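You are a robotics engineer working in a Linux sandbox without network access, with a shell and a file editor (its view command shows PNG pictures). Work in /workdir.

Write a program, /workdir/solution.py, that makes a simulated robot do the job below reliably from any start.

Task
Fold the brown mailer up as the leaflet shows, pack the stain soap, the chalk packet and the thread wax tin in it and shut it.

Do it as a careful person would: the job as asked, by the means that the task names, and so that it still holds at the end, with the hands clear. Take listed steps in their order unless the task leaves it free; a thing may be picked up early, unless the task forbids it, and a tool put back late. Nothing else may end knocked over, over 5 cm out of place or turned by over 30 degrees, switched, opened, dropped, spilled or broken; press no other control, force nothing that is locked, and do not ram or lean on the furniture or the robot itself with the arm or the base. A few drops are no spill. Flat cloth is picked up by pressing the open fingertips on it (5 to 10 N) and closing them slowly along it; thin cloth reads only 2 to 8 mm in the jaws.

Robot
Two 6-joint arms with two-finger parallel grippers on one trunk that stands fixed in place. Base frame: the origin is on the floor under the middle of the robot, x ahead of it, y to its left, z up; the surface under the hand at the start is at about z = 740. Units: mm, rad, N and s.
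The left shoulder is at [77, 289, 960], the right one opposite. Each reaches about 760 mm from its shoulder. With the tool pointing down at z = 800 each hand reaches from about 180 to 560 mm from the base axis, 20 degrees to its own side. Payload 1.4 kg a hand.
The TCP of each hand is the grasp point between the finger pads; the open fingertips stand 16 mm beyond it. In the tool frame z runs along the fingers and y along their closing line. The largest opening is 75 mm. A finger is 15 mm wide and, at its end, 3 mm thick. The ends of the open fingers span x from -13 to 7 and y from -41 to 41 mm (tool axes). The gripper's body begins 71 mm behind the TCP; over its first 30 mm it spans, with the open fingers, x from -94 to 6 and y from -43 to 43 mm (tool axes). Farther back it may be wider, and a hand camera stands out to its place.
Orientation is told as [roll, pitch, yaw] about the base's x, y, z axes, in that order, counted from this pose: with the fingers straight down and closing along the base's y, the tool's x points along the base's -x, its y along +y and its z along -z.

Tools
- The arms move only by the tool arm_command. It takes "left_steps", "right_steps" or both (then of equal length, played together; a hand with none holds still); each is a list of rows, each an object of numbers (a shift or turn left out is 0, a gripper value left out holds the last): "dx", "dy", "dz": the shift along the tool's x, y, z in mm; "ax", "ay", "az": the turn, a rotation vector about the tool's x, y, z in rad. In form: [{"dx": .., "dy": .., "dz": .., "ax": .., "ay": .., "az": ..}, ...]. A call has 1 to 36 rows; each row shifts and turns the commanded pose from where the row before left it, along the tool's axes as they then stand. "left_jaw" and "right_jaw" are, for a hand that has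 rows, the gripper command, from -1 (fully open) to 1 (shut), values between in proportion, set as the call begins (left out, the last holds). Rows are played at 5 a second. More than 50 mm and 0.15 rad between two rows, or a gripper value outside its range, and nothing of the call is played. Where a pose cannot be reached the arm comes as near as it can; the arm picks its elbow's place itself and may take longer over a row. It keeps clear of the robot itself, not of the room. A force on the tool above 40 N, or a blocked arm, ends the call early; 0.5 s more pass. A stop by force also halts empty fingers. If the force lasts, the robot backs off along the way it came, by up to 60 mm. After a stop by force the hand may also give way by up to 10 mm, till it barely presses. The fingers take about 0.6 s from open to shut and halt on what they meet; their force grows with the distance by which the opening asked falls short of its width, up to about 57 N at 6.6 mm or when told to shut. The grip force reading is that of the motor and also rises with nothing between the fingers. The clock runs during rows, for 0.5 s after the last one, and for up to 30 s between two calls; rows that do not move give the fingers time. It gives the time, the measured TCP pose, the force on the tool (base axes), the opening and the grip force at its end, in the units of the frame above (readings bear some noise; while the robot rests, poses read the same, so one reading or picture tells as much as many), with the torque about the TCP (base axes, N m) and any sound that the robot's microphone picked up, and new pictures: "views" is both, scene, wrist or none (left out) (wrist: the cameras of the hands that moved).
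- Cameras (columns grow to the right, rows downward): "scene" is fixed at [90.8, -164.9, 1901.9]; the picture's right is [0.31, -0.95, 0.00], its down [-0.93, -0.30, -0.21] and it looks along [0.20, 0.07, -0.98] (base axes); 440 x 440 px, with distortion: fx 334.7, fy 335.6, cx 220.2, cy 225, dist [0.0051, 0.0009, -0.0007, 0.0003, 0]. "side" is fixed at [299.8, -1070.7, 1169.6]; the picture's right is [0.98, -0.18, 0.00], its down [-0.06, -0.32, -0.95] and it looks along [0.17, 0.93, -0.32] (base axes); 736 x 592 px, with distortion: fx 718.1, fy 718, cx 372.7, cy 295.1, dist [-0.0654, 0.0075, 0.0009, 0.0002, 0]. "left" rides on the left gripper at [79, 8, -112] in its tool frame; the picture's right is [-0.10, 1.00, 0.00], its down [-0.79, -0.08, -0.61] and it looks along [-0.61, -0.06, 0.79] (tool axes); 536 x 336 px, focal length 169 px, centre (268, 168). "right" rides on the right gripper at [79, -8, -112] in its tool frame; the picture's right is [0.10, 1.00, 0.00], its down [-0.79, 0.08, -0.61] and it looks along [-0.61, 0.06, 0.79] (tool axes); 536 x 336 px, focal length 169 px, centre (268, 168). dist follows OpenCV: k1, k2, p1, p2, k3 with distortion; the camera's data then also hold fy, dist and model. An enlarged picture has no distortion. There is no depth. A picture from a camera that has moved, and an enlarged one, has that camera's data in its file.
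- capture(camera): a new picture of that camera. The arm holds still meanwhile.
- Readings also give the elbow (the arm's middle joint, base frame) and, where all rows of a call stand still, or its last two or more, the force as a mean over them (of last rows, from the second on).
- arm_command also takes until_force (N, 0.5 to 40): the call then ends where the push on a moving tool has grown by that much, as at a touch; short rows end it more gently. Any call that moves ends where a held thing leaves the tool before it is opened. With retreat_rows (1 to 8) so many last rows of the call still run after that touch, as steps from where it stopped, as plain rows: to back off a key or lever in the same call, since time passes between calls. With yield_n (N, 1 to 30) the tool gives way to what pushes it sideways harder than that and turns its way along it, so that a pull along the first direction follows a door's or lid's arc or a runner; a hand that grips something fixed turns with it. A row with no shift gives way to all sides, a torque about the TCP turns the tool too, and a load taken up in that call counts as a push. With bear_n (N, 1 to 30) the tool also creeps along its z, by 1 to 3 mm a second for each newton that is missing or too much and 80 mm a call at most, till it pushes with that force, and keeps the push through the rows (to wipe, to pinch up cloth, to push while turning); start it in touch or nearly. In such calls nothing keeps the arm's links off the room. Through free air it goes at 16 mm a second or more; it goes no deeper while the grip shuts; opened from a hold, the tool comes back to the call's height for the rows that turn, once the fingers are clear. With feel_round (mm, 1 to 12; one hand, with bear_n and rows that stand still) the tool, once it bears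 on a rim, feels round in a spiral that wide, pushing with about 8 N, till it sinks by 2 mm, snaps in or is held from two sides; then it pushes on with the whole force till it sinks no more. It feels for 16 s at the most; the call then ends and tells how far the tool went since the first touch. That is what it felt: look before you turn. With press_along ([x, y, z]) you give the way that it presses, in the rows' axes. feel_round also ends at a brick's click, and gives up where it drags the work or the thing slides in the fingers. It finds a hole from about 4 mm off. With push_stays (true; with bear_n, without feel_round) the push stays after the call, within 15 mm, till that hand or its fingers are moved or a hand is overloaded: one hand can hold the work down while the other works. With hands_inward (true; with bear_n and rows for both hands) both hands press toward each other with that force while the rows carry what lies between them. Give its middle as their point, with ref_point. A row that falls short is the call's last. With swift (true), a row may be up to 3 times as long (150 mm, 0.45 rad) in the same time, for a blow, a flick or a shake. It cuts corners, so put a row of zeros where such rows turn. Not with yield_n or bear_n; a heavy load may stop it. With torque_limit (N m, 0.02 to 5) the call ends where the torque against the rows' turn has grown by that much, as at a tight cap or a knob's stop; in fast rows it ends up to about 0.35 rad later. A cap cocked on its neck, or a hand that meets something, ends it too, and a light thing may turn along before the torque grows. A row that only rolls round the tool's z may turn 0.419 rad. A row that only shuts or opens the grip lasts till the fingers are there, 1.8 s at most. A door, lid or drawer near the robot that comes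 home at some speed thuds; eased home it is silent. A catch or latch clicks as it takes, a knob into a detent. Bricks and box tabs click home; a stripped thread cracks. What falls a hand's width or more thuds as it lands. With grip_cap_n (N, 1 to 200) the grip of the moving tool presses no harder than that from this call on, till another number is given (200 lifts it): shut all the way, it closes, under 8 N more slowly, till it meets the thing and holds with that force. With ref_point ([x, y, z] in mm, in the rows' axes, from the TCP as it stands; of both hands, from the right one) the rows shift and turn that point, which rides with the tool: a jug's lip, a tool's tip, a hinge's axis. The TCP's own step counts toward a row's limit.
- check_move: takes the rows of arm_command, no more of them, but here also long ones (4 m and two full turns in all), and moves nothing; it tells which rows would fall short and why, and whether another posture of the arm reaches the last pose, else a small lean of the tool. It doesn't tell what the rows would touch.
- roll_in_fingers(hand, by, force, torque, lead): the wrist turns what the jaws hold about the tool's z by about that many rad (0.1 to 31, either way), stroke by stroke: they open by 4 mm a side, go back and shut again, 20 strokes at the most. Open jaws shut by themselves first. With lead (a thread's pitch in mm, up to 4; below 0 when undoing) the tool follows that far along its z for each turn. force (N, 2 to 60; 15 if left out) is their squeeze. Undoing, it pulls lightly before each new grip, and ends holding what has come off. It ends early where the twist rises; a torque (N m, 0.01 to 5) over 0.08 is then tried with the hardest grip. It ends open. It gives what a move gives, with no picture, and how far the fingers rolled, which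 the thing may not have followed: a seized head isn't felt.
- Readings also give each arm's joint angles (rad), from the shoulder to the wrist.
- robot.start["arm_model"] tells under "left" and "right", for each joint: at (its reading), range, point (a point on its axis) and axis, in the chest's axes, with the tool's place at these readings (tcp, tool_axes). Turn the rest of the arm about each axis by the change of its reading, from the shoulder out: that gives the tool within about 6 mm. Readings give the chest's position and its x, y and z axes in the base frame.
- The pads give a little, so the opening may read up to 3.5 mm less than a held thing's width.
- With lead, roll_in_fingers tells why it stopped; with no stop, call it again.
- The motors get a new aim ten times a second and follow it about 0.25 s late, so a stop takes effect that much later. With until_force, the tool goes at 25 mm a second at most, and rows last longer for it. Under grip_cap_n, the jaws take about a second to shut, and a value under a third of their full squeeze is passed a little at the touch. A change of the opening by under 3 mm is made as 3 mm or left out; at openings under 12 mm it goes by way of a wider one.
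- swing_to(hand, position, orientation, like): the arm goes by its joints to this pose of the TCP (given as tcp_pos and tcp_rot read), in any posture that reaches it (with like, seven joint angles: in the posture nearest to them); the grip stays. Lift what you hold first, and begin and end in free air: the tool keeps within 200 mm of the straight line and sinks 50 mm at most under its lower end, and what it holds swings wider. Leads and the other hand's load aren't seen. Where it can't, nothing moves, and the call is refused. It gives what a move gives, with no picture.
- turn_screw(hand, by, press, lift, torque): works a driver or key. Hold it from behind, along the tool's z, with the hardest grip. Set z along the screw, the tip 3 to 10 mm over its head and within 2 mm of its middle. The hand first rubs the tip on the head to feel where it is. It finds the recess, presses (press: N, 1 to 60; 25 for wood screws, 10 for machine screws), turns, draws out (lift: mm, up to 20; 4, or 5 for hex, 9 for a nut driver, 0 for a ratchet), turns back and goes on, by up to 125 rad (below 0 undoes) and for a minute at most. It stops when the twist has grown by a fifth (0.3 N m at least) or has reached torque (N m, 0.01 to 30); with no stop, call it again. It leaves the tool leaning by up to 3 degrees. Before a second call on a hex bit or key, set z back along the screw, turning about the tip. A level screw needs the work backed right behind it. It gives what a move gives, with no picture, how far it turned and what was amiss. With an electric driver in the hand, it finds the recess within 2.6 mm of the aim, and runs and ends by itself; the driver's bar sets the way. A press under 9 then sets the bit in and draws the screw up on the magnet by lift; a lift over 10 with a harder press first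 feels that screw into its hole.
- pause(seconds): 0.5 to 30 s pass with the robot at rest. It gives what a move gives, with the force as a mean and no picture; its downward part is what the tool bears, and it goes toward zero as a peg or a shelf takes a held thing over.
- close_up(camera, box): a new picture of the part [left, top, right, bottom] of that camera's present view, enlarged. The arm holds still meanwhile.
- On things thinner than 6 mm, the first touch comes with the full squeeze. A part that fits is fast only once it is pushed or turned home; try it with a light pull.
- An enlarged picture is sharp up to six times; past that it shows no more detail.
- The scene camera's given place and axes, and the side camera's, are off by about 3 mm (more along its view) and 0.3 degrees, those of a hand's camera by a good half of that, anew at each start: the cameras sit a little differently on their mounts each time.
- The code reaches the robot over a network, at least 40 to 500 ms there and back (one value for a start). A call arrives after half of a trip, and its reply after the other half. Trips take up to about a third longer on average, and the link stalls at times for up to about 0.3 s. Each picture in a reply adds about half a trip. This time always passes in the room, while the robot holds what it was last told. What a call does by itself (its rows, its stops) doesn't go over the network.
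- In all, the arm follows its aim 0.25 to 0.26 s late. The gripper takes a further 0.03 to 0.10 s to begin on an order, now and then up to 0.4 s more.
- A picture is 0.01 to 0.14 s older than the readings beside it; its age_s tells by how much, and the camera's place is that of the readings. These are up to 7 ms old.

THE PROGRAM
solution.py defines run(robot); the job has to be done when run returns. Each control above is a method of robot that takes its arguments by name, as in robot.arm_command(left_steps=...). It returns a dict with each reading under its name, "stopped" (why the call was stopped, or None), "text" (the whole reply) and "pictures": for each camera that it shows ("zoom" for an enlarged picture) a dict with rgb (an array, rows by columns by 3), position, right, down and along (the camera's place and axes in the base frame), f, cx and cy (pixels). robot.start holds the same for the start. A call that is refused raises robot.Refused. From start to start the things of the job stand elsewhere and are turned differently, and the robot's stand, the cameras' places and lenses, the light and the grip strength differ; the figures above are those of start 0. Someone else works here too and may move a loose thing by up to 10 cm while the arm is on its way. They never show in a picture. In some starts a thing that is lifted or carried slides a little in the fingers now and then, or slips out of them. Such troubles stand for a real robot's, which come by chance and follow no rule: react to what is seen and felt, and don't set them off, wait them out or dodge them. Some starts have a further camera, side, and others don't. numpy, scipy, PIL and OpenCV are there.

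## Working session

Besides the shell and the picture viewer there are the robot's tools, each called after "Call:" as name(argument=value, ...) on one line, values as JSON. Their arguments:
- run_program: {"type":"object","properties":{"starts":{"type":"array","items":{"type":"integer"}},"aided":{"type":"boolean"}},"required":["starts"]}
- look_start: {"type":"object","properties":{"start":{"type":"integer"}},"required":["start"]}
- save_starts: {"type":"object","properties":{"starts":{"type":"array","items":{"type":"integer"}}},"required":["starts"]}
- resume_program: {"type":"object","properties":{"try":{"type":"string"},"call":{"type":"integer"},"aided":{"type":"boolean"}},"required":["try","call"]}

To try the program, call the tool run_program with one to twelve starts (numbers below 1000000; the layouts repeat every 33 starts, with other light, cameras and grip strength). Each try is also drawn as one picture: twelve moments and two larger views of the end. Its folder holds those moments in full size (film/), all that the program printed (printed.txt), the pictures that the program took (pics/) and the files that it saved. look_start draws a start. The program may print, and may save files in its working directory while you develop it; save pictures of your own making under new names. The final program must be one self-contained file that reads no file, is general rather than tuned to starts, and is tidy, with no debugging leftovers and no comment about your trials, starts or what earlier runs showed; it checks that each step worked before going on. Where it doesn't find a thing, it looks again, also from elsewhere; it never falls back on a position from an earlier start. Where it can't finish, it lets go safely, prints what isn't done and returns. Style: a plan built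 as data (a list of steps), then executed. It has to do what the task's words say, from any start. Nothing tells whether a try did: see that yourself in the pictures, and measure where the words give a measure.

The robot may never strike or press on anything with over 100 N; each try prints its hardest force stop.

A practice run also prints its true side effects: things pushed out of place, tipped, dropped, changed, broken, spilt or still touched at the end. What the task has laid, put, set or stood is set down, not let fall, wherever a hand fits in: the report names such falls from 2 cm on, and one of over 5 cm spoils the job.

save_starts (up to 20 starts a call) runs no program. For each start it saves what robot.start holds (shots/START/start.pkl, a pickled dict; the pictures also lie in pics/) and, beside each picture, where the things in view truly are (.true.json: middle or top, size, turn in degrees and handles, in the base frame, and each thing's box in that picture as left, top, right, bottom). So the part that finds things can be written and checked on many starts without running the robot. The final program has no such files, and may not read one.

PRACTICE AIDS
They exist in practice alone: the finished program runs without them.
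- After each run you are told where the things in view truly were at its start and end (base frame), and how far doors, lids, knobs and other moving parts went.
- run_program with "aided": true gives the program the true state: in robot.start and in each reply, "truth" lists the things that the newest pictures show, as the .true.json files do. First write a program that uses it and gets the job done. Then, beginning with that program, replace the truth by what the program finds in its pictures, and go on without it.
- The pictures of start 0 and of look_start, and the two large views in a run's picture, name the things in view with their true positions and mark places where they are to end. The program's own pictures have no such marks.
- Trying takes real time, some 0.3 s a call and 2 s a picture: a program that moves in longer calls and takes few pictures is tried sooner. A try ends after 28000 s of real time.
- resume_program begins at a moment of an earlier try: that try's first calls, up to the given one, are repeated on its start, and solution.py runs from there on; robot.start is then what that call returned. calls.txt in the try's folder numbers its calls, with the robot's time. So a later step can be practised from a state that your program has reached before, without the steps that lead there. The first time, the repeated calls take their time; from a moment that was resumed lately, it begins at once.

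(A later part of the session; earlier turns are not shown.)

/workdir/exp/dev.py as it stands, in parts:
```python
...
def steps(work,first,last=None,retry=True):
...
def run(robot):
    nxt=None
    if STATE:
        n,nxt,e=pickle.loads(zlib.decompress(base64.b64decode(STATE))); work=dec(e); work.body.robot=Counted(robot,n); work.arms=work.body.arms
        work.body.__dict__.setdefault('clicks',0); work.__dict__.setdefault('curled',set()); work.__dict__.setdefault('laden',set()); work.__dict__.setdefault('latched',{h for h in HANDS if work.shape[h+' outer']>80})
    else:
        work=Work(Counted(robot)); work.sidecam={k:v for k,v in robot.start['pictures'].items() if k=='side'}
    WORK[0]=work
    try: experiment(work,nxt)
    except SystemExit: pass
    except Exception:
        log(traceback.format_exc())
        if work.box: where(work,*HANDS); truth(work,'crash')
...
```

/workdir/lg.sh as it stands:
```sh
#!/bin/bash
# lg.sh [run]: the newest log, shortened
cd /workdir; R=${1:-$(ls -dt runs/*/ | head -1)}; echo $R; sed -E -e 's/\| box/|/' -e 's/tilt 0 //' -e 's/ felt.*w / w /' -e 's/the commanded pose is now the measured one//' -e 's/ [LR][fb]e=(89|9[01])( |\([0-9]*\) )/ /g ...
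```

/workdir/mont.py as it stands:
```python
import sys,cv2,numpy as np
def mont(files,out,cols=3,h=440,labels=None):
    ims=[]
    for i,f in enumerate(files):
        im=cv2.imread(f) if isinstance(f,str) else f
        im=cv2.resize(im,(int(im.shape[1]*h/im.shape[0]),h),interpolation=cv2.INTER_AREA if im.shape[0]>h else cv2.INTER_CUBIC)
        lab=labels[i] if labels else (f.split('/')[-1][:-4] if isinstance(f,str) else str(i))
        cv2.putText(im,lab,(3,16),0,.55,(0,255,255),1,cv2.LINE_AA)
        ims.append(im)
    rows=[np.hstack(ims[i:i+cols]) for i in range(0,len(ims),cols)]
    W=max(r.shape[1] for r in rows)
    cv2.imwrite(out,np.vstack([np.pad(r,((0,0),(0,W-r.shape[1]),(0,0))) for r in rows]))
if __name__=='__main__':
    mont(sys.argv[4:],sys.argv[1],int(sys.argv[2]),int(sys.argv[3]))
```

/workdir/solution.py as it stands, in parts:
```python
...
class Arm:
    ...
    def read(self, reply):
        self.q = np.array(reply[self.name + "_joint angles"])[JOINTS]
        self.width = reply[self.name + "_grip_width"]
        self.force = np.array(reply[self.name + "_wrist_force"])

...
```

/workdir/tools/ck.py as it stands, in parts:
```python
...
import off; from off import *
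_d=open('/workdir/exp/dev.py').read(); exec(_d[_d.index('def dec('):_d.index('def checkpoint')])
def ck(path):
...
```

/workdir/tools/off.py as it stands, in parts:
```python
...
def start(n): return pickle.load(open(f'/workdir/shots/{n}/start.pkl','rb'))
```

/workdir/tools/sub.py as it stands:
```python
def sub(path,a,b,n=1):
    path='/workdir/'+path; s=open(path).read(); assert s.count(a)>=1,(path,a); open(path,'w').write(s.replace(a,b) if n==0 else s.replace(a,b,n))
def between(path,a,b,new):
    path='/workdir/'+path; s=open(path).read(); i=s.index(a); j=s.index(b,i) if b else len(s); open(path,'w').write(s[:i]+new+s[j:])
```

```bash
cd /workdir && NOITEM=1 N=300 W=190 ./lg.sh runs/104_start12 | sed -n '/calibrate_r_5/,$p' | grep -v "^    \[" | head -26; for s in 1 10; do N=300 W=200 ./lg.sh runs/104_start$s | grep -B2 -A3 TROUBLE; done;  NOITEM=1 N=300 W=150 ./lg.sh runs/104_start6 | sed -n '/calibrate_r_5/,$p' | grep -v "^    \["
```

```text
[110] calibrate_r_5:  | 411 3 -29 err -4.6 0.1 0.3
[127] crease_back: floor=57 front=1 back=57 Lbe=0 | 424 26 -28 tilt 57 err -3.6 0.3 -0.4
[142] crease_front: front=58 back=51 Lbe=0 | 412 1 -28 err -4.8 0.5 -0.3
[165] fold_front: front=85 back=51 Lfe=-6 Rfe=-6 Lbe=0 | 412 1 -28 err -5.0 -0.0 -0.3
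[178] fold_back: front=83 back=86 Lfe=-6 Rfe=-6 Lbe=-7 lid=7 | 413 1 -28 err -4.5 -0.1 0.2
[192] fold_ears_r: front=82 Lfe=-6 Rfe=-6 | 392 1 -89 err -4.5 -0.1 -0.3
[242] fold_ears_r: front=80 back=66 Lfe=-6 Rfe=27 Rbe=86 | 385 -3 -92 err -4.3 0.4 0.4
[242] TROUBLE in fold_ears_r : <run_path>.Failed: the right front ear stands at 28 degrees @ []
     l tip [-250.4 -105.2  302.5] miss [-0.6  2.4  2.5] read [0.6 0.1 3.1] w 74.9
     r tip [252.2 -91.3 303.6] miss [2.1 2.6 3.6] read [-1.1 -1.8 -2.2] w 74.9
[244] trouble: front=80 back=66 Lfe=-6 Rfe=27 Rbe=86 | 385 -3 -92 err -4.3 0.4 0.4
[247] fold_ears_r: front=80 back=66 Lfe=-6 Rfe=27 Rbe=86(90) | 385 -3 -92 err -4.2 0.4 0.4
[273] fold_ears_r: front=78 back=66 Lfe=-6 Rfe=79 Rbe=86 | 385 -4 -92 err -4.2 0.4 0.4
[323] fold_ears_l: front=76 back=68 Lfe=70 Rfe=78 Lbe=81 Rbe=86(90) | 384 -1 -91 err -3.8 0.4 0.1
[323] TROUBLE in fold_ears_l : <run_path>.Failed: the left front ear stands at 71 degrees @ []
     l tip [-251.2  -98.3  313.8] miss [-2.3  5.9 13.8] read [ 1.8 -0.4 -2.4] w 74.9
     r tip [254.6 -93.7 303.4] miss [3.6 2.4 3.4] read [-1.1  1.4  3.3] w 74.9
[325] trouble: front=76 back=68 Lfe=70 Rfe=78 Lbe=81 Rbe=86(90) | 384 -1 -91 err -3.8 0.4 0.1
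[328] fold_ears_l: front=76 back=68 Lfe=70 Rfe=78 Lbe=81 Rbe=86 | 384 -1 -91 err -3.8 0.6 0.1
   note 387 ['heard: click, click', 'stopped in row 4 (right hand): the held thing left the tool; ']
[396] roll_side_r: front=88 back=92 Lfe=70 Lbe=81 Rtop=85(118) | 388 -2 -89 err -4.5 0.3 -0.1
[396] TROUBLE in roll_side_r : <run_path>.Failed: the right top stands at 118 degrees and the right inner stands at 64 degrees @ []
     l tip [-252.7  -98.6  299.9] miss [ 0.5  1.  -0.1] read [-1.8  0.6  3.3] w 74.9
     r tip [ 246.1 -106.1  300.9] miss [-0.5  1.2  0.9] read [1.6 0.6 2.7] w 74.5
[398] trouble: front=88 back=92 Lfe=70 Lbe=81 Rtop=85(118) | 388 -2 -89 err -4.5 0.3 -0.1
[401] roll_side_r: front=88 back=92 Lfe=70 Lbe=81 Rtop=85(120) | 388 -2 -89 err -3.8 0.1 0.0
[274] fold_ears_r: front=78 back=68 Lfe=-1 Rfe=78 Rbe=76 | 377 -1 -90 err 1.8 -0.6 -0.1
[324] fold_ears_l: front=76 back=70 Lfe=60 Rfe=78 Lbe=83 Rbe=76 | 374 1 -89 err 2.0 0.2 0.0
[324] TROUBLE in fold_ears_l : <run_path>.Failed: the left front ear stands at 58 degrees @ []
     l tip [-253.1  -90.   302.1] miss [-2.7  1.5  2.1] read [0.9 0.4 3.3] w 74.9
     r tip [246.6 -99.  301.7] miss [-2.8  1.5  1.7] read [ 0.3 -0.   2.7] w 74.9
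[326] trouble: front=76 back=70 Lfe=60 Rfe=78 Lbe=83 Rbe=76 | 374 1 -89 err 2.0 0.2 0.0
--
   note 401 ['heard: click, click']
[415] roll_side_r: front=88 back=92 Lfe=82 Lbe=83 | 373 -6 -86 err 2.2 0.3 0.4
[451] TROUBLE in roll_side_l : <run_path>.Failed: the left side wall does not fold shut @ ['roll_side:1628', 'squeeze:1604']
     l tip [-74.7  19.6  25.8] miss [23.8  4.6  2.8] read [ 0.4  2.2 -6.7] w 0.0
     r tip [103.3 -62.8  42. ] miss [45.3  1.  -2. ] read [ -7.    1.6 -16.6] w 2.4
[453] trouble: front=86 back=90 Rbe=90 Ltop=30 Linner=3(65) | 387 -61 -96 err -11.8 55.3 10.4
--
    [576] right thread wax tin: 304 -546 90 true 301 -547 748 y117 t0
   note 584 ["right hand out of reach, approached as far as the arm can: row 7 (row 7: the arm would meet the robot's body; short by 13.0 mm and 0.052 rad)"]
[584] TROUBLE in pack_tin : <run_path>.Failed: the right hand has come to the end of its reach @ ['pack:1371', 'carry:1275', 'move:831', 'drive:801', 'play:1979', 'play:787']
     l tip [-244.5 -111.3  304.1] miss [0.4 0.6 4.1] read [-1.3  1.4  2.2] w 74.9
     r tip [395.9 -33.6  62.4] miss [ 1.3 -0.1 -0. ] read [-0.8 -2.3  1.7] w 50.4
[586] trouble: front=90 back=90 Rtop=85 | 371 -4 -94 err 0.8 0.9 -0.6 soap(-56 -1 12 y-93 t0) packet(1 -20 11 y89 t0)
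    [37] left stain soap: 276 185 53 true 274 190 749 y-127 t0
   note 45 ["left hand out of reach, approached as far as the arm can: row 8 (row 8: the arm would meet the robot's body; short by 4.0 mm and 0.035 rad)"]
[45] TROUBLE in clear_table : <run_path>.Failed: the left hand has come to the end of its reach @ ['clear_table:1347', 'set_aside:1334', 'carry:1275', 'move:831', 'drive:801', 'play:1979', 'play:787']
     l tip [-421.5   -7.8   35.3] miss [ 0.1 -0.5 -0.2] read [-2.3 -3.3  1.5] w 45.6
     r tip [ 81.6 -92.  300.3] miss [ 1.4 -0.5  0.3] read [ 1.3 -1.3 -1.1] w 75.0
[47] trouble:  | 356 -152 -81 err 1.6 -4.2 0.2
--
[199] fold_ears_r: floor=0 front=82 Lfe=-5 Rfe=-5 | 387 4 -90 err 1.8 -4.3 0.5
[249] fold_ears_r: floor=0 front=76 back=66 Lfe=-5 Rfe=59 Rbe=79 | 384 1 -91 err 1.2 -3.5 0.3
[249] TROUBLE in fold_ears_r : <run_path>.Failed: the right front ear stands at 60 degrees @ []
     l tip [-250.5 -110.7  300.9] miss [ 0.8 -2.7  0.9] read [1.1 0.3 3.2] w 75.0
     r tip [ 249.5 -101.9  302.5] miss [0.8 0.4 2.5] read [-0.8 -2.  -2.2] w 74.8
[251] trouble: floor=0 front=76 back=66 Lfe=-5 Rfe=59 Rbe=79 | 384 1 -91 err 1.2 -3.5 0.3
[83] calibrate_r_5:  | 422 -16 -30 err -2.1 -0.6 -0.6
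[100] crease_back: floor=57 front=1 back=56 Lbe=1 | 437 7 -30 tilt 57 err -2.4 -1.2 -0.2
[115] crease_front: floor=0 front=58 back=50 Lfe=0 Rfe=0 Lbe=1 | 420 -16 -30 err -2.5 -1.4 -0.0
[138] fold_front: floor=0 front=84 back=50 Lfe=-1 Rfe=-1 Lbe=1 | 420 -17 -30 err -2.7 -0.6 -0.0
[151] fold_back: floor=0 front=83 back=86 Lfe=-1 Rfe=-1 Lbe=-9 lid=4 | 420 -17 -30 err -1.9 -0.8 0.2
[165] fold_ears_r: floor=0 front=86 Lfe=-1 Rfe=-1 | 399 3 -89 err -2.4 -0.7 -0.6
[215] fold_ears_r: floor=0 front=78 back=66 Lfe=-1 Rfe=79 Rbe=76 | 398 1 -90 err -2.0 -0.6 -0.1
[265] fold_ears_l: front=80 back=68(72) Lfe=79 Rfe=79 Lbe=80 Rbe=76 | 397 3 -89 err -2.4 -0.4 -0.5
   note 314 ['heard: click, click']
[327] roll_side_r: front=88 back=92 Lfe=79 Lbe=80 | 398 -1 -88 err -3.6 -1.2 -0.2
   note 369 ['heard: click, click', 'stopped in row 8 (left hand): the held thing left the tool; ']
[379] roll_side_l: front=90 | 398 5 -91 err -2.6 -2.1 0.3
[408] pack_soap: front=90 | 398 5 -91 err -2.6 -2.2 0.3
[437] pack_packet: front=90 | 398 5 -91 err -2.5 -2.2 0.3
[467] pack_tin: front=90 | 398 5 -91 err -2.6 -2.0 0.3
[504] fold_wing_r: front=90 Rwing=91(101) | 398 5 -91 err -2.9 -5.5 0.6
[541] fold_wing_l: front=90 Lwing=94(87) Rwing=91(101) | 398 5 -90 err -1.8 -6.2 0.1
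[588] shut_lid_r: front=90 back=92 Lwing=94(87) Rwing=91(101) | 399 4 -90 err -3.6 -2.9 0.3
END calls 588
```

```bash
cd /workdir && sed -n '283,288p' runs/104_start3/calls.txt | cut -c1-200; head -3 runs/104_start3/calls.txt | cut -c1-200; nproc
```

```text
283 573.6 s close_up
284 574.0 s close_up
285 574.1 s close_up
286 591.1 s arm_command
287 592.1 s arm_command
288 593.1 s arm_command
1 4.2 s arm_command
2 4.3 s capture
3 4.7 s close_up
2
```

```bash
cd /workdir && cat > build.py <<'E'
#!/usr/bin/env python3
"""build.py EXPERIMENT [CHECKPOINT.pkl ...]: assemble a development solution.py; build.py final: the program itself"""
import sys,glob,base64,zlib,pickle,os
src=''.join(open(f).read() for f in sorted(glob.glob('src/[1-9]*.py')))
states=[]
for path in sys.argv[2:]:
    if '/' not in path: run,step=path.split(':'); path=f'runs/{run}/ck_{step}.pkl'
    raw=open(path,'rb').read(); n=pickle.loads(raw)[0]
    t=[float(l.split()[1]) for l in open(os.path.dirname(path)+'/calls.txt') if l.split()[0]==str(n)][0]
    states.append((t,base64.b64encode(zlib.compress(raw)).decode()))
    print('try',path.split('/')[-2],'call',n,'time',t)
out=src if sys.argv[1]=='final' else src+open('exp/dev.py').read()+f'\nSTATES={states!r}\nSOURCE={src!r}\n'+open(f'exp/{sys.argv[1]}.py').read()
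compile(out,'solution.py','exec'); open('solution.py','w').write(out)
E
python3 - <<'E'
import sys; sys.path.insert(0,'tools')
from sub import sub
sub('exp/dev.py','''    if STATE:
''','''    if STATES:
        t,STATE=min(STATES,key=lambda s:abs(s[0]-robot.start['time'])); assert abs(t-robot.start['time'])<1.5,(t,robot.start['time'])
''')
E
cat > exp/t1.py <<'E'
def experiment(work,nxt):
    global TRACE,STOP
    STOP=True
    TRACE=lambda f,l,n: 4 if f in ('curl_flap','squeeze') or (f=='roll_side' and n%2) else 1 if f in ('catch','roll_side') else 0
    steps(work,nxt,nxt)
E
python3 build.py t1 104_start3:roll_side_l 104_start3:roll_side_r 104_start1:roll_side_l
```

```text
try 104_start3 call 446 time 919.9
try 104_start3 call 285 time 574.1
try 104_start1 call 415 time 832.7
```

Call:
resume_program(try="104_start3", call=285, aided=true)

```text
start 3: the program ran to its end; ended at 689 s after 107 calls; force stops 0; side effects: none; picture: runs/105_start3/film.png
truly, at the start (base frame, mm): brown mailer middle [394.0, -89.0, 741.0], turned -73.0 degrees; stain soap middle [460.0, 206.0, 749.0], turned 148.0 degrees; brown mailer inside top [398.0, -87.0, 743.0], turned -73.0 degrees; chalk packet middle [447.0, 302.0, 748.0], turned -146.0 degrees; thread wax tin middle [330.0, -350.0, 748.0], turned 95.0 degrees; brown mailer left wall top middle [343.0, 80.0, 741.0], turned to 0.0 degrees (shut 90.0, open 0.0); brown mailer left inner wall middle [333.0, 116.0, 741.0], turned to 0.0 degrees (shut 90.0, open 0.0); brown mailer left outer wall middle [354.0, 44.0, 741.0], turned to 0.0 degrees (shut 90.0, open 0.0); brown mailer left front ear middle [267.0, 7.0, 741.0], turned to -0.0 degrees (shut 90.0, open 0.0); brown mailer left back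 ear middle [448.0, 61.0, 741.0], turned to 0.0 degrees (shut 90.0, open 0.0); brown mailer front wall middle [302.0, -116.0, 741.0], turned to 0.0 degrees (shut 90.0, open 0.0); brown mailer right front ear middle [340.0, -238.0, 741.0], turned to -0.0 degrees (shut 90.0, open 0.0); brown mailer left lid wing middle [543.0, 79.0, 741.0], turned to 0.0 degrees (shut 90.0, open 0.0); brown mailer back wall middle [486.0, -61.0, 741.0], turned to -0.0 degrees (shut 90.0, open 0.0); brown mailer right outer wall middle [433.0, -221.0, 741.0], turned to 0.0 degrees (shut 90.0, open 0.0); brown mailer right wall top middle [444.0, -257.0, 741.0], turned to 0.0 degrees (shut 90.0, open 0.0)
truly, at the end (base frame, mm): brown mailer middle [392.0, 1.0, 741.0], turned -88.0 degrees; stain soap middle [517.0, 379.0, 749.0], turned -171.0 degrees; brown mailer inside top [396.0, 1.0, 743.0], turned -88.0 degrees; chalk packet middle [394.0, 396.0, 748.0], turned -164.0 degrees; thread wax tin middle [330.0, -350.0, 748.0], turned 95.0 degrees; brown mailer left lid wing middle [449.0, 121.0, 871.0], turned to 0.2 degrees (shut 90.0, open 0.0); brown mailer right lid wing middle [458.0, -114.0, 871.0], turned to 0.4 degrees (shut 90.0, open 0.0); brown mailer right wall top middle [396.0, -99.0, 811.0], turned to 90.2 degrees (shut 90.0, open 0.0); brown mailer tuck flap middle [449.0, 4.0, 961.0], turned to 0.1 degrees (shut 90.0, open 0.0); brown mailer right front ear middle [361.0, -100.0, 776.0], turned to 89.5 degrees (shut 90.0, open 0.0); brown mailer left front ear middle [352.0, 105.0, 776.0], turned to 78.0 degrees (shut 90.0, open 0.0); brown mailer left inner wall middle [383.0, 214.0, 742.0], turned to -0.1 degrees (shut 90.0, open 0.0); brown mailer right outer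 wall middle [396.0, -102.0, 776.0], turned to 89.6 degrees (shut 90.0, open 0.0); brown mailer right inner wall middle [396.0, -95.0, 777.0], turned to 89.2 degrees (shut 90.0, open 0.0); brown mailer left wall top middle [385.0, 177.0, 742.0], turned to 0.7 degrees (shut 90.0, open 0.0); brown mailer left back ear middle [423.0, 106.0, 776.0], turned to 81.7 degrees (shut 90.0, open 0.0)
truly, parts that move: brown mailer left wall top turns from 90 (shut) to 0 (open) degrees: 0 at the start, -0.1 to 1.2 on the way, 0.7 at the end; brown mailer left inner wall turns from 90 (shut) to 0 (open) degrees: 0 at the start, -0.1 to 0 on the way, -0.1 at the end; brown mailer left outer wall turns from 90 (shut) to 0 (open) degrees: 0 at the start, -0.1 to 2.6 on the way, 0.1 at the end; brown mailer left front ear turns from 90 (shut) to 0 (open) degrees: -0 at the start, -19.7 to 152.6 on the way, 78 at the end; brown mailer left back ear turns from 90 (shut) to 0 (open) degrees: 0 at the start, -7.1 to 159.5 on the way, 81.7 at the end; brown mailer front wall turns from 90 (shut) to 0 (open) degrees: 0 at the start, -0.2 to 143.6 on the way, 87.7 at the end; brown mailer right front ear turns from 90 (shut) to 0 (open) degrees: -0 at the start, -19.7 to 151.3 on the way, 89.5 at the end; brown mailer left lid wing turns from 90 (shut) to 0 (open) degrees: 0 at the start, 0 to 0.3 on the way, 0.2 at the end
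```

Call:
resume_program(try="104_start3", call=446, aided=true)

```text
start 3: the program ran to its end; ended at 985 s after 80 calls; force stops 1, the hardest at 40 N; side effects: order box front is still touched; order box left back ear is still touched; order box left front ear is still touched; picture: runs/106_start3/film.png
truly, at the start (base frame, mm): brown mailer middle [394.0, -89.0, 741.0], turned -73.0 degrees; stain soap middle [460.0, 206.0, 749.0], turned 148.0 degrees; brown mailer inside top [398.0, -87.0, 743.0], turned -73.0 degrees; chalk packet middle [447.0, 302.0, 748.0], turned -146.0 degrees; thread wax tin middle [330.0, -350.0, 748.0], turned 95.0 degrees; brown mailer left wall top middle [343.0, 80.0, 741.0], turned to 0.0 degrees (shut 90.0, open 0.0); brown mailer left inner wall middle [333.0, 116.0, 741.0], turned to 0.0 degrees (shut 90.0, open 0.0); brown mailer left outer wall middle [354.0, 44.0, 741.0], turned to 0.0 degrees (shut 90.0, open 0.0); brown mailer left front ear middle [267.0, 7.0, 741.0], turned to -0.0 degrees (shut 90.0, open 0.0); brown mailer left back ear middle [448.0, 61.0, 741.0], turned to 0.0 degrees (shut 90.0, open 0.0); brown mailer front wall middle [302.0, -116.0, 741.0], turned to 0.0 degrees (shut 90.0, open 0.0); brown mailer right front ear middle [340.0, -238.0, 741.0], turned to -0.0 degrees (shut 90.0, open 0.0); brown mailer left lid wing middle [543.0, 79.0, 741.0], turned to 0.0 degrees (shut 90.0, open 0.0); brown mailer back wall middle [486.0, -61.0, 741.0], turned to -0.0 degrees (shut 90.0, open 0.0); brown mailer right outer wall middle [433.0, -221.0, 741.0], turned to 0.0 degrees (shut 90.0, open 0.0); brown mailer right wall top middle [444.0, -257.0, 741.0], turned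 to 0.0 degrees (shut 90.0, open 0.0)
truly, at the end (base frame, mm): brown mailer middle [412.0, -14.0, 742.0], turned -90.0 degrees; stain soap middle [517.0, 379.0, 749.0], turned -171.0 degrees; brown mailer inside top [416.0, -14.0, 744.0], turned -90.0 degrees; chalk packet middle [394.0, 396.0, 748.0], turned -164.0 degrees; thread wax tin middle [330.0, -350.0, 748.0], turned 95.0 degrees; brown mailer left back ear middle [447.0, 85.0, 776.0], turned to 92.6 degrees (shut 90.0, open 0.0); brown mailer left front ear middle [376.0, 97.0, 776.0], turned to 68.0 degrees (shut 90.0, open 0.0); brown mailer right front ear middle [376.0, -113.0, 776.0], turned to 89.5 degrees (shut 90.0, open 0.0); brown mailer left outer wall middle [413.0, 124.0, 749.0], turned to 12.1 degrees (shut 90.0, open 0.0); brown mailer front wall middle [349.0, -13.0, 776.0], turned to 87.8 degrees (shut 90.0, open 0.0); brown mailer right wall top middle [411.0, -114.0, 811.0], turned to 90.9 degrees (shut 90.0, open 0.0); brown mailer right inner wall middle [411.0, -110.0, 777.0], turned to 88.8 degrees (shut 90.0, open 0.0); brown mailer right outer wall middle [411.0, -117.0, 777.0], turned to 89.6 degrees (shut 90.0, open 0.0); brown mailer left wall top middle [413.0, 160.0, 758.0], turned to 20.4 degrees (shut 90.0, open 0.0); brown mailer left lid wing middle [471.0, 104.0, 872.0], turned to 0.1 degrees (shut 90.0, open 0.0); brown mailer right back ear middle [446.0, -114.0, 776.0], turned to 89.5 degrees (shut 90.0, open 0.0)
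truly, parts that move: brown mailer left wall top turns from 90 (shut) to 0 (open) degrees: 0 at the start, 0 to 49 on the way, 20.4 at the end; brown mailer left inner wall turns from 90 (shut) to 0 (open) degrees: 0 at the start, -0.6 to 14.8 on the way, -0.6 at the end; brown mailer left outer wall turns from 90 (shut) to 0 (open) degrees: 0 at the start, 0 to 25.5 on the way, 12.1 at the end; brown mailer left front ear turns from 90 (shut) to 0 (open) degrees: -0 at the start, -0 to 80 on the way, 68 at the end; brown mailer left back ear turns from 90 (shut) to 0 (open) degrees: 0 at the start, 0 to 92.7 on the way, 92.6 at the end; brown mailer front wall turns from 90 (shut) to 0 (open) degrees: 0 at the start, 0 to 88 on the way, 87.8 at the end; brown mailer right front ear turns from 90 (shut) to 0 (open) degrees: -0 at the start, -0 to 108.2 on the way, 89.5 at the end; brown mailer left lid wing turns from 90 (shut) to 0 (open) degrees: 0 at the start, 0 to 0.2 on the way, 0.1 at the end
Trouble at 'roll the left side wall in': the left side wall does not fold shut.
```

Call:
resume_program(try="104_start1", call=415, aided=true)

```text
start 1: the program ran to its end; ended at 898 s after 82 calls; force stops 0; side effects: order box front is still touched; order box left inner is still touched; picture: runs/107_start1/film.png
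truly, at the start (base frame, mm): brown mailer middle [360.0, -90.0, 741.0], turned 161.0 degrees; stain soap middle [240.0, 327.0, 749.0], turned -109.0 degrees; brown mailer inside top [359.0, -94.0, 743.0], turned 161.0 degrees; chalk packet middle [497.0, 311.0, 748.0], turned 46.0 degrees; thread wax tin middle [214.0, -458.0, 748.0], turned 87.0 degrees; brown mailer back wall middle [329.0, -181.0, 741.0], turned to -0.0 degrees (shut 90.0, open 0.0); brown mailer lid middle [299.0, -270.0, 741.0], turned to -0.0 degrees (shut 90.0, open 0.0); brown mailer left back ear middle [450.0, -221.0, 741.0], turned to 0.0 degrees (shut 90.0, open 0.0); brown mailer left lid wing middle [410.0, -309.0, 741.0], turned to 0.0 degrees (shut 90.0, open 0.0); brown mailer right back ear middle [209.0, -138.0, 741.0], turned to 0.0 degrees (shut 90.0, open 0.0); brown mailer left outer wall middle [491.0, -134.0, 741.0], turned to 0.0 degrees (shut 90.0, open 0.0); brown mailer right front ear middle [270.0, 41.0, 741.0], turned to -0.0 degrees (shut 90.0, open 0.0); brown mailer right lid wing middle [187.0, -233.0, 741.0], turned to 0.0 degrees (shut 90.0, open 0.0); brown mailer right outer wall middle [230.0, -45.0, 741.0], turned to 0.0 degrees (shut 90.0, open 0.0); brown mailer left wall top middle [527.0, -147.0, 741.0], turned to 0.0 degrees (shut 90.0, open 0.0); brown mailer front wall middle [391.0, 1.0, 741.0], turned to 0.0 degrees (shut 90.0, open 0.0)
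truly, at the end (base frame, mm): brown mailer middle [384.0, -54.0, 742.0], turned -94.0 degrees; stain soap middle [378.0, 437.0, 749.0], turned -156.0 degrees; brown mailer inside top [388.0, -54.0, 744.0], turned -94.0 degrees; chalk packet middle [512.0, 438.0, 748.0], turned 18.0 degrees; thread wax tin middle [301.0, -547.0, 748.0], turned 117.0 degrees; brown mailer left front ear middle [354.0, 49.0, 776.0], turned to 89.0 degrees (shut 90.0, open 0.0); brown mailer right front ear middle [341.0, -151.0, 776.0], turned to 89.5 degrees (shut 90.0, open 0.0); brown mailer left outer wall middle [390.0, 52.0, 777.0], turned to 84.8 degrees (shut 90.0, open 0.0); brown mailer front wall middle [320.0, -50.0, 776.0], turned to 87.0 degrees (shut 90.0, open 0.0); brown mailer right inner wall middle [377.0, -150.0, 778.0], turned to 93.4 degrees (shut 90.0, open 0.0); brown mailer right wall top middle [376.0, -154.0, 812.0], turned to 86.0 degrees (shut 90.0, open 0.0); brown mailer right outer wall middle [377.0, -157.0, 777.0], turned to 89.6 degrees (shut 90.0, open 0.0); brown mailer left wall top middle [390.0, 54.0, 814.0], turned to 26.1 degrees (shut 90.0, open 0.0); brown mailer left back ear middle [424.0, 44.0, 776.0], turned to 89.2 degrees (shut 90.0, open 0.0); brown mailer right back ear middle [411.0, -156.0, 776.0], turned to 89.5 degrees (shut 90.0, open 0.0); brown mailer left inner wall middle [388.0, 40.0, 849.0], turned to 2.8 degrees (shut 90.0, open 0.0)
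truly, parts that move: brown mailer back wall turns from 90 (shut) to 0 (open) degrees: -0 at the start, -0.1 to 145 on the way, 91 at the end; brown mailer lid turns from 90 (shut) to 0 (open) degrees: -0 at the start, -0 to 21 on the way, 5.5 at the end; brown mailer left back ear turns from 90 (shut) to 0 (open) degrees: 0 at the start, -8 to 161.3 on the way, 89.2 at the end; brown mailer left lid wing turns from 90 (shut) to 0 (open) degrees: 0 at the start, 0 to 0.5 on the way, 0.2 at the end; brown mailer right back ear turns from 90 (shut) to 0 (open) degrees: 0 at the start, -20.4 to 150.1 on the way, 89.5 at the end; brown mailer left outer wall turns from 90 (shut) to 0 (open) degrees: 0 at the start, -0.1 to 90.4 on the way, 84.8 at the end; brown mailer right front ear turns from 90 (shut) to 0 (open) degrees: -0 at the start, -13 to 151.9 on the way, 89.5 at the end; brown mailer right lid wing turns from 90 (shut) to 0 (open) degrees: 0 at the start, 0 to 0.6 on the way, 0.2 at the end
Trouble at 'roll the left side wall in': the left side wall does not fold shut.
```

```bash
cd /workdir; for r in 106_start3 107_start1; do NOITEM=1 W=150 ./lg.sh runs/$r | sed -e 's/ err.*//' | head -62; done; python3 mont.py v/a.png 6 260 $(ls runs/106_start3/s*.jpg | awk 'NR%2==1' | sed -n '4,15p') $(ls runs/107_start1/s*.jpg | awk 'NR%2==1' | sed -n '8,19p')
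```

```text
runs/106_start3
    453 curl_flap:1567 l tip [-253.2  -10.1   73.2] miss [-2.9 -2.1 -0.3] read [0.6 5.  0.2] w 40.0
[455] curl_flap1567: front=88 back=88 | 410 -12 -89 tilt 1
    456 catch:1086 l tip [-236.1   -8.1   12.3] miss [-4.8 -0.1  0.8] read [ 0.5 -1.  -2.7] w 40.0
    457 catch:1087 l tip [-236.3   -7.2    3.8] miss [-5.   0.8  0.3] read [ 1.4  0.8 -7. ] w 39.8
    458 catch:1090 l tip [-227.5   -7.1    4.2] miss [-1.2  0.3  0.3] read [ 6.6  5.7 -6.1] w 40.3
    459 curl_flap:1569 l tip [-228.2   -6.3    4. ] miss [-1.9  1.7  0.5] read [ 9.2  1.  -5.1] w 40.6
[461] curl_flap1569: front=88 back=88 Lfe=77(68) Lbe=77(43) | 410 -12 -89 tilt 1
    462 curl_flap:1570 l tip [-186.2   -7.2   75.2] miss [ 3.1  0.8 -6.5] read [ 3.4 -0.1  3. ] w 40.3
[464] curl_flap1570: front=88 back=88 Lfe=77(68) Louter=6(0) Ltop=43(0) Linner=15(0) | 410 -12 -89 tilt 1
    465 curl_flap:1572 l tip [-246.8   -8.5   30. ] miss [ 1.7 -0.5  1.8] read [-0.7 -0.4 -2.7] w 40.0
[467] curl_flap1572: front=88 back=88 Lfe=77(68) Ltop=18(0) | 410 -12 -89 tilt 1
    468 curl_flap:1573 l tip [-280.1   -9.2   12.2] miss [-5.1  0.8 -2.8] read [-1.   5.8 -0.6] w 0.0
[470] curl_flap1573: front=88 back=88 Ltop=18(0) | 410 -12 -89 tilt 1
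    471 curl_flap:1574 l tip [-259.7  -11.5    6.1] miss [-4.7 -1.5  1.1] read [ 0.9 -0.9 -1.1] w 0.0
[473] curl_flap1574: front=88 back=88 Ltop=18(0) | 410 -12 -89 tilt 1
    474 curl_flap:1574 l tip [-237.4  -14.     4. ] miss [ 0.6 -4.  -1. ] read [ 5.3 -3.8  1.4] w 0.0
[476] curl_flap1574: front=88 back=88 Lfe=77(68) Ltop=18(0) | 410 -12 -89 tilt 1
    477 curl_flap:1575 l tip [-230.6   -8.2   33.5] miss [1.4 1.8 3.8] read [ 3.6 -4.3  1.9] w 0.0
[479] curl_flap1575: front=88 back=88 Lfe=77(68) Lbe=77(43) Louter=5(0) Ltop=24(0) Linner=3 | 410 -12 -89 tilt 1
    480 curl_flap:1575 l tip [-219.2   -9.1   58.4] miss [2.3 0.9 0.8] read [ 2.6 -4.3  2.1] w 0.0
[482] curl_flap1575: front=88 back=88 Lfe=77(68) Lbe=77(43) Louter=12(0) Ltop=29(0) Linner=5(0) | 410 -12 -89 tilt 1
    483 curl_flap:1575 l tip [-201.7   -9.2   83.8] miss [ 0.8  0.  -1. ] read [ 2.1 -4.1  1.8] w 0.0
[485] curl_flap1575: front=88 back=88 Lfe=77(68) Louter=20(0) Ltop=36(0) Linner=8(0) | 410 -12 -89 tilt 1
    486 curl_flap:1575 l tip [-175.3   -9.9  102.6] miss [-3.8 -6.2 -7.1] read [ 0.8 -6.2  2.3] w 0.0
[488] curl_flap1575: front=87 back=88 Lfe=78(68) Louter=26(0) Ltop=49(0) Linner=12(0) | 410 -12 -89 tilt 1
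    489 curl_flap:1575 l tip [-128.8    2.   129.4] miss [7.1 0.5 6. ] read [-0.  -3.7  0.1] w 0.0
[491] curl_flap1575: front=88 back=88 Lfe=79(68) Lbe=82(43) Ltop=20(0) | 411 -12 -89 tilt 1
    492 curl_flap:1575 l tip [-97.1   5.  126.1] miss [ 1.2 -1.8  0.4] read [-0.8 -2.5 -0.9] w 0.0
[494] curl_flap1575: front=88 back=88 Lfe=78(68) Lbe=82(43) Louter=13(0) lid=4 | 411 -12 -89 tilt 1
    495 curl_flap:1575 l tip [-68.4   8.9 116. ] miss [-3.4 -3.1 -0.8] read [-0.  -0.6 -2.5] w 0.0
[497] curl_flap1575: front=88 back=88 Lfe=78(68) Lbe=82(43) lid=4 | 411 -11 -89 tilt 1
    498 roll_side:1621 l tip [-77.5  14.2 109.7] miss [-2.9 -0.8 -1.6] read [-0.6  1.  -3.3] w 24.1
    499 roll_side:1621 l tip [-86.6  13.9 103.3] miss [-1.4 -1.1 -2.4] read [-0.5 -1.2 -3.3] w 47.9
[501] roll_side1621: front=88 back=88 Lfe=78(68) Lbe=82(43) Louter=13(0) lid=4 | 411 -11 -89 tilt 1
    502 roll_side:1626 l tip [-94.9  13.6  98. ] miss [-0.9 -1.4 -3. ] read [-1.6  0.3 -1.7] w 68.0
    503 roll_side:1626 l tip [-93.3  11.8  83.7] miss [-8.5 -3.2 -6. ] read [ 3.   3.3 -1.8] w 68.0
[505] roll_side1626: front=88 back=88 Lfe=78(68) Lbe=82(43) Louter=13(50) Ltop=20(30) | 411 -11 -89 tilt 1
    506 roll_side:1626 l tip [-87.3   5.9  65. ] miss [ -8.9  -9.1 -12.1] read [ 3.5  3.  -1.1] w 65.0
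    507 roll_side:1626 l tip [-83.7   7.   52.3] miss [ -6.6  -8.  -10.7] read [ 2.6  2.1 -2.5] w 65.0
[509] roll_side1626: front=88 back=88 Lfe=78(68) Lbe=82(43) Louter=13(50) Ltop=20(30) | 411 -11 -89 tilt 1
    510 roll_side:1626 l tip [-82.2  10.5  49. ] miss [-2.3 -4.5 -2.3] read [ 4.   2.9 -2.2] w 56.0
    511 roll_side:1626 l tip [-78.5  18.9  45.2] miss [6.2 3.9 3.2] read [ 3.5  3.6 -1. ] w 45.9
[513] roll_side1626: front=88 back=88 Lfe=78(68) Lbe=92(43) Louter=13(50) Ltop=20(30) | 411 -11 -89 tilt 1
    514 roll_side:1626 l tip [-80.3  21.3  40.3] miss [5.6 6.3 7.8] read [ 3.8  3.2 -1.1] w 43.1
    515 roll_side:1626 l tip [-83.7  24.2  34.6] miss [2.8 9.2 8.3] read [ 4.5  2.  -3.6] w 40.0
[517] roll_side1626: front=88 back=88 Lfe=72(68) Lbe=88(43) Louter=13(50) Ltop=20(30) | 411 -11 -89 tilt 1
    518 roll_side:1627 r tip [ 58.2 -61.5  44.2] miss [0.2 2.2 0.3] read [ -0.6   1.1 -11.6] w 2.5
    519 squeeze:1601 l tip [-86.9  20.6  31.7] miss [5.1 5.6 4.7] read [ 1.7 -0.   0.3] w 28.0
[521] squeeze1601: front=88 back=88 Lfe=71 Lbe=92(43) Louter=13(50) Ltop=20(30) | 411 -11 -89 tilt 1
    522 squeeze:1602 l tip [-95.   21.1  31.5] miss [3.5 6.1 8.5] read [-1.1  0.1 -6.2] w 2.2
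[524] squeeze1602: front=88 back=88 Lfe=68 Lbe=93(43) Louter=12(50) Ltop=20(30) | 412 -14 -90 tilt 1
[524] TROUBLE in roll_side_l : <run_path>.Failed: the left side wall does not fold shut @ ['roll_side:1628', 'squeeze:1604']
     l tip [-95.   21.1  31.5] miss [3.5 6.1 8.5] read [-1.1  0.1 -6.2] w 2.2
     r tip [ 58.8 -61.5  44.2] miss [0.8 2.2 0.3] read [ -0.4   0.8 -10.8] w 2.5
[526] trouble: front=88 back=88 Lfe=68 Lbe=93(43) Louter=12(50) Ltop=20(30) | 412 -14 -90 tilt 1
runs/107_start1
    422 curl_flap:1567 l tip [-253.9  -11.9   72.7] miss [-3.6 -3.9 -0.8] read [ 0.8  0.5 -2.3] w 39.9
[424] curl_flap1567: front=88 back=91 | 373 -6 -86 tilt 1
    425 catch:1086 l tip [-234.3   -5.8   13.5] miss [-3.   2.2  2. ] read [ 0.6  0.1 -1.8] w 39.9
    426 catch:1087 l tip [-234.4   -7.1    5. ] miss [-3.   0.8  1.5] read [ 0.8 -0.8 -8.1] w 39.9
    427 catch:1090 l tip [-226.    -9.     4.9] miss [ 0.3 -1.8 -0.2] read [ 6.2  4.8 -2.4] w 40.2
    428 curl_flap:1569 l tip [-226.7   -9.5    4.6] miss [-0.4 -1.5  1.1] read [ 7.6  0.4 -3.2] w 40.6
[430] curl_flap1569: front=88 back=92 Lfe=82 Lbe=83 | 373 -6 -86 tilt 1
    431 curl_flap:1570 l tip [-188.9   -9.4   75.3] miss [ 0.4 -1.4 -6.4] read [ 3.7 -0.2  2. ] w 40.2
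[433] curl_flap1570: front=88 back=92 Lfe=82 Louter=9(0) Ltop=36(0) Linner=14(0) | 373 -6 -86 tilt 1
    434 curl_flap:1572 l tip [-246.2   -8.1   29.8] miss [ 2.3 -0.1  1.6] read [-1.6  0.5 -3.1] w 39.9
[436] curl_flap1572: front=88 back=91 Ltop=13(0) | 373 -6 -86 tilt 1
    437 curl_flap:1573 l tip [-279.    -9.1   12.7] miss [-4.   0.9 -2.3] read [-3.3  3.8 -0.6] w 0.0
[439] curl_flap1573: front=88 back=91 Ltop=13(0) lid=6 | 373 -6 -86 tilt 1
    440 curl_flap:1574 l tip [-258.9  -11.7    5.6] miss [-3.9 -1.7  0.6] read [ 1.8 -0.6 -2.2] w 0.0
[442] curl_flap1574: front=88 back=91 Ltop=13(0) | 373 -6 -86 tilt 1
    443 curl_flap:1574 l tip [-238.9  -13.1    4.2] miss [-0.9 -3.1 -0.8] read [ 5.3 -2.2  0.6] w 0.0
[445] curl_flap1574: front=88 back=91 Ltop=13(0) | 373 -6 -86 tilt 1
    446 curl_flap:1575 l tip [-230.5  -11.8   30.6] miss [ 1.6 -1.8  1. ] read [ 4.1 -3.3  2.3] w 0.0
[448] curl_flap1575: front=88 back=91 Lfe=82 Louter=4(0) Ltop=22(0) Linner=5(0) | 373 -7 -86 tilt 1
    449 curl_flap:1575 l tip [-219.4  -12.    59.6] miss [ 2.1 -2.   2.1] read [ 2.9 -2.9  2.1] w 0.0
[451] curl_flap1575: front=88 back=90 Lfe=82 Lbe=83 Louter=13(0) Ltop=26(0) Linner=7(0) | 373 -7 -86 tilt 1
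    452 curl_flap:1575 l tip [-202.3  -11.4   83. ] miss [ 0.2 -2.2 -1.8] read [ 2.3 -2.8  0.3] w 0.0
[454] curl_flap1575: front=88 back=90 Lfe=82 Louter=21(0) Ltop=30(0) Linner=9(0) | 373 -7 -86 tilt 1
    455 curl_flap:1575 l tip [-171.6   -4.   110.4] miss [-0.1 -0.4  0.8] read [ 1.9 -3.7  1.2] w 0.0
[457] curl_flap1575: front=88 back=90 Lfe=83 Louter=40(0) Ltop=30(0) Linner=9(0) | 373 -7 -86 tilt 1
    458 curl_flap:1575 l tip [-154.5    2.1  114.5] miss [-18.7   0.5  -9. ] read [ 6.7 -4.2 -1.8] w 0.0
[460] curl_flap1575: front=87 back=90 Lfe=84 Louter=48(0) Ltop=30(0) Linner=9(0) | 375 -7 -87
    461 curl_flap:1575 l tip [-145.5   20.3  114. ] miss [-47.2  13.5 -11.7] read [16.3  0.2 -8.8] w 0.0
[463] curl_flap1575: front=87 back=90 Lfe=84 Louter=48(0) Ltop=30(0) Linner=9(0) | 382 -17 -91
    464 curl_flap:1575 l tip [-116.    39.   115.1] miss [-51.1  27.   -1.6] read [ 19.4  -0.9 -11.6] w 0.0
[466] curl_flap1575: front=87 back=90 Lfe=84 Louter=47(0) Ltop=31(0) Linner=10(0) | 387 -46 -96
    467 roll_side:1621 l tip [-120.3   40.2  109.4] miss [-45.7  25.2  -1.9] read [ 15.7  -1.  -10. ] w 22.8
[469] roll_side1621: front=86 back=90 Lfe=83 Louter=46(0) Ltop=32(0) Linner=10(0) | 388 -55 -97
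    470 roll_side:1621 l tip [-128.4   42.7  104.8] miss [-43.2  27.7  -0.9] read [11.2 -0.5 -8. ] w 46.5
    471 roll_side:1626 l tip [-133.6   42.   101. ] miss [-39.6  27.   -0.1] read [ 9.6 -2.7 -5.4] w 66.8
[473] roll_side1626: front=86 back=90 Lfe=83 Louter=46(50) Ltop=33 Linner=11(65) | 389 -63 -98
    474 roll_side:1626 l tip [-74.1  15.3  92.4] miss [10.7  0.3  2.8] read [ 3.   2.5 -2.3] w 67.5
    475 roll_side:1626 l tip [-77.2  10.5  72.9] miss [ 1.2 -4.5 -4.2] read [ 4.5  2.9 -2.3] w 67.5
[477] roll_side1626: front=87 back=90 Ltop=30 Linner=4(65) | 387 -61 -97
    478 roll_side:1626 l tip [-77.8  15.   69.5] miss [-0.7 -0.1  6.5] read [ 7.9  6.1 -9.9] w 63.3
    479 roll_side:1626 l tip [-70.7  29.6  71.3] miss [ 9.2 14.6 20. ] read [  8.6   5.7 -14.3] w 56.3
[481] roll_side1626: front=86 back=90 Ltop=45(30) Linner=2(65) | 387 -61 -97
    482 roll_side:1626 l tip [-71.6  31.6  69.4] miss [13.1 16.5 27.4] read [ 13.1  11.4 -22.9] w 45.8
    483 roll_side:1626 l tip [-86.7  31.3  46.2] miss [-0.8 16.3 13.8] read [ 4.5 -1.5 -5.9] w 44.8
[485] roll_side1626: front=86 back=90 Rbe=90 Ltop=36(30) Linner=2(65) | 387 -61 -97
    486 roll_side:1626 l tip [-87.3  29.4  41.9] miss [-0.8 14.4 15.7] read [ 10.7   2.4 -16.9] w 40.2
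    487 roll_side:1627 r tip [102.5 -63.   42.2] miss [44.5  0.7 -1.7] read [ -8.6   0.5 -15.9] w 2.4
[489] roll_side1627: front=86 back=90 Rbe=90 Ltop=37(30) Linner=2(65) | 387 -61 -97
    490 squeeze:1601 l tip [-88.2  23.7  34.1] miss [3.8 8.7 7.1] read [ 8.1 -0.3 -9.3] w 27.6
[492] squeeze1601: front=87 back=90 Rbe=90 Ltop=34(30) Linner=3(65) | 387 -60 -96 tilt 1
    493 squeeze:1602 l tip [-100.   -10.2    4.6] miss [ -1.5 -25.2 -18.4] read [-0.1  0.6 -5.5] w 0.0
[495] squeeze1602: front=87 back=90 Rbe=90 Louter=85(50) Ltop=26(30) Linner=3(65) | 384 -54 -94 tilt 1
[495] TROUBLE in roll_side_l : <run_path>.Failed: the left side wall does not fold shut @ ['roll_side:1628', 'squeeze:1604']
     l tip [-100.   -10.2    4.6] miss [ -1.5 -25.2 -18.4] read [-0.1  0.6 -5.5] w 0.0
     r tip [ 98.6 -64.2  41.7] miss [40.6 -0.5 -2.3] read [ -6.2   0.8 -14.9] w 2.4
[497] trouble: front=87 back=90 Rbe=90 Louter=85(50) Ltop=26(30) Linner=3(65) | 384 -54 -94 tilt 1
```

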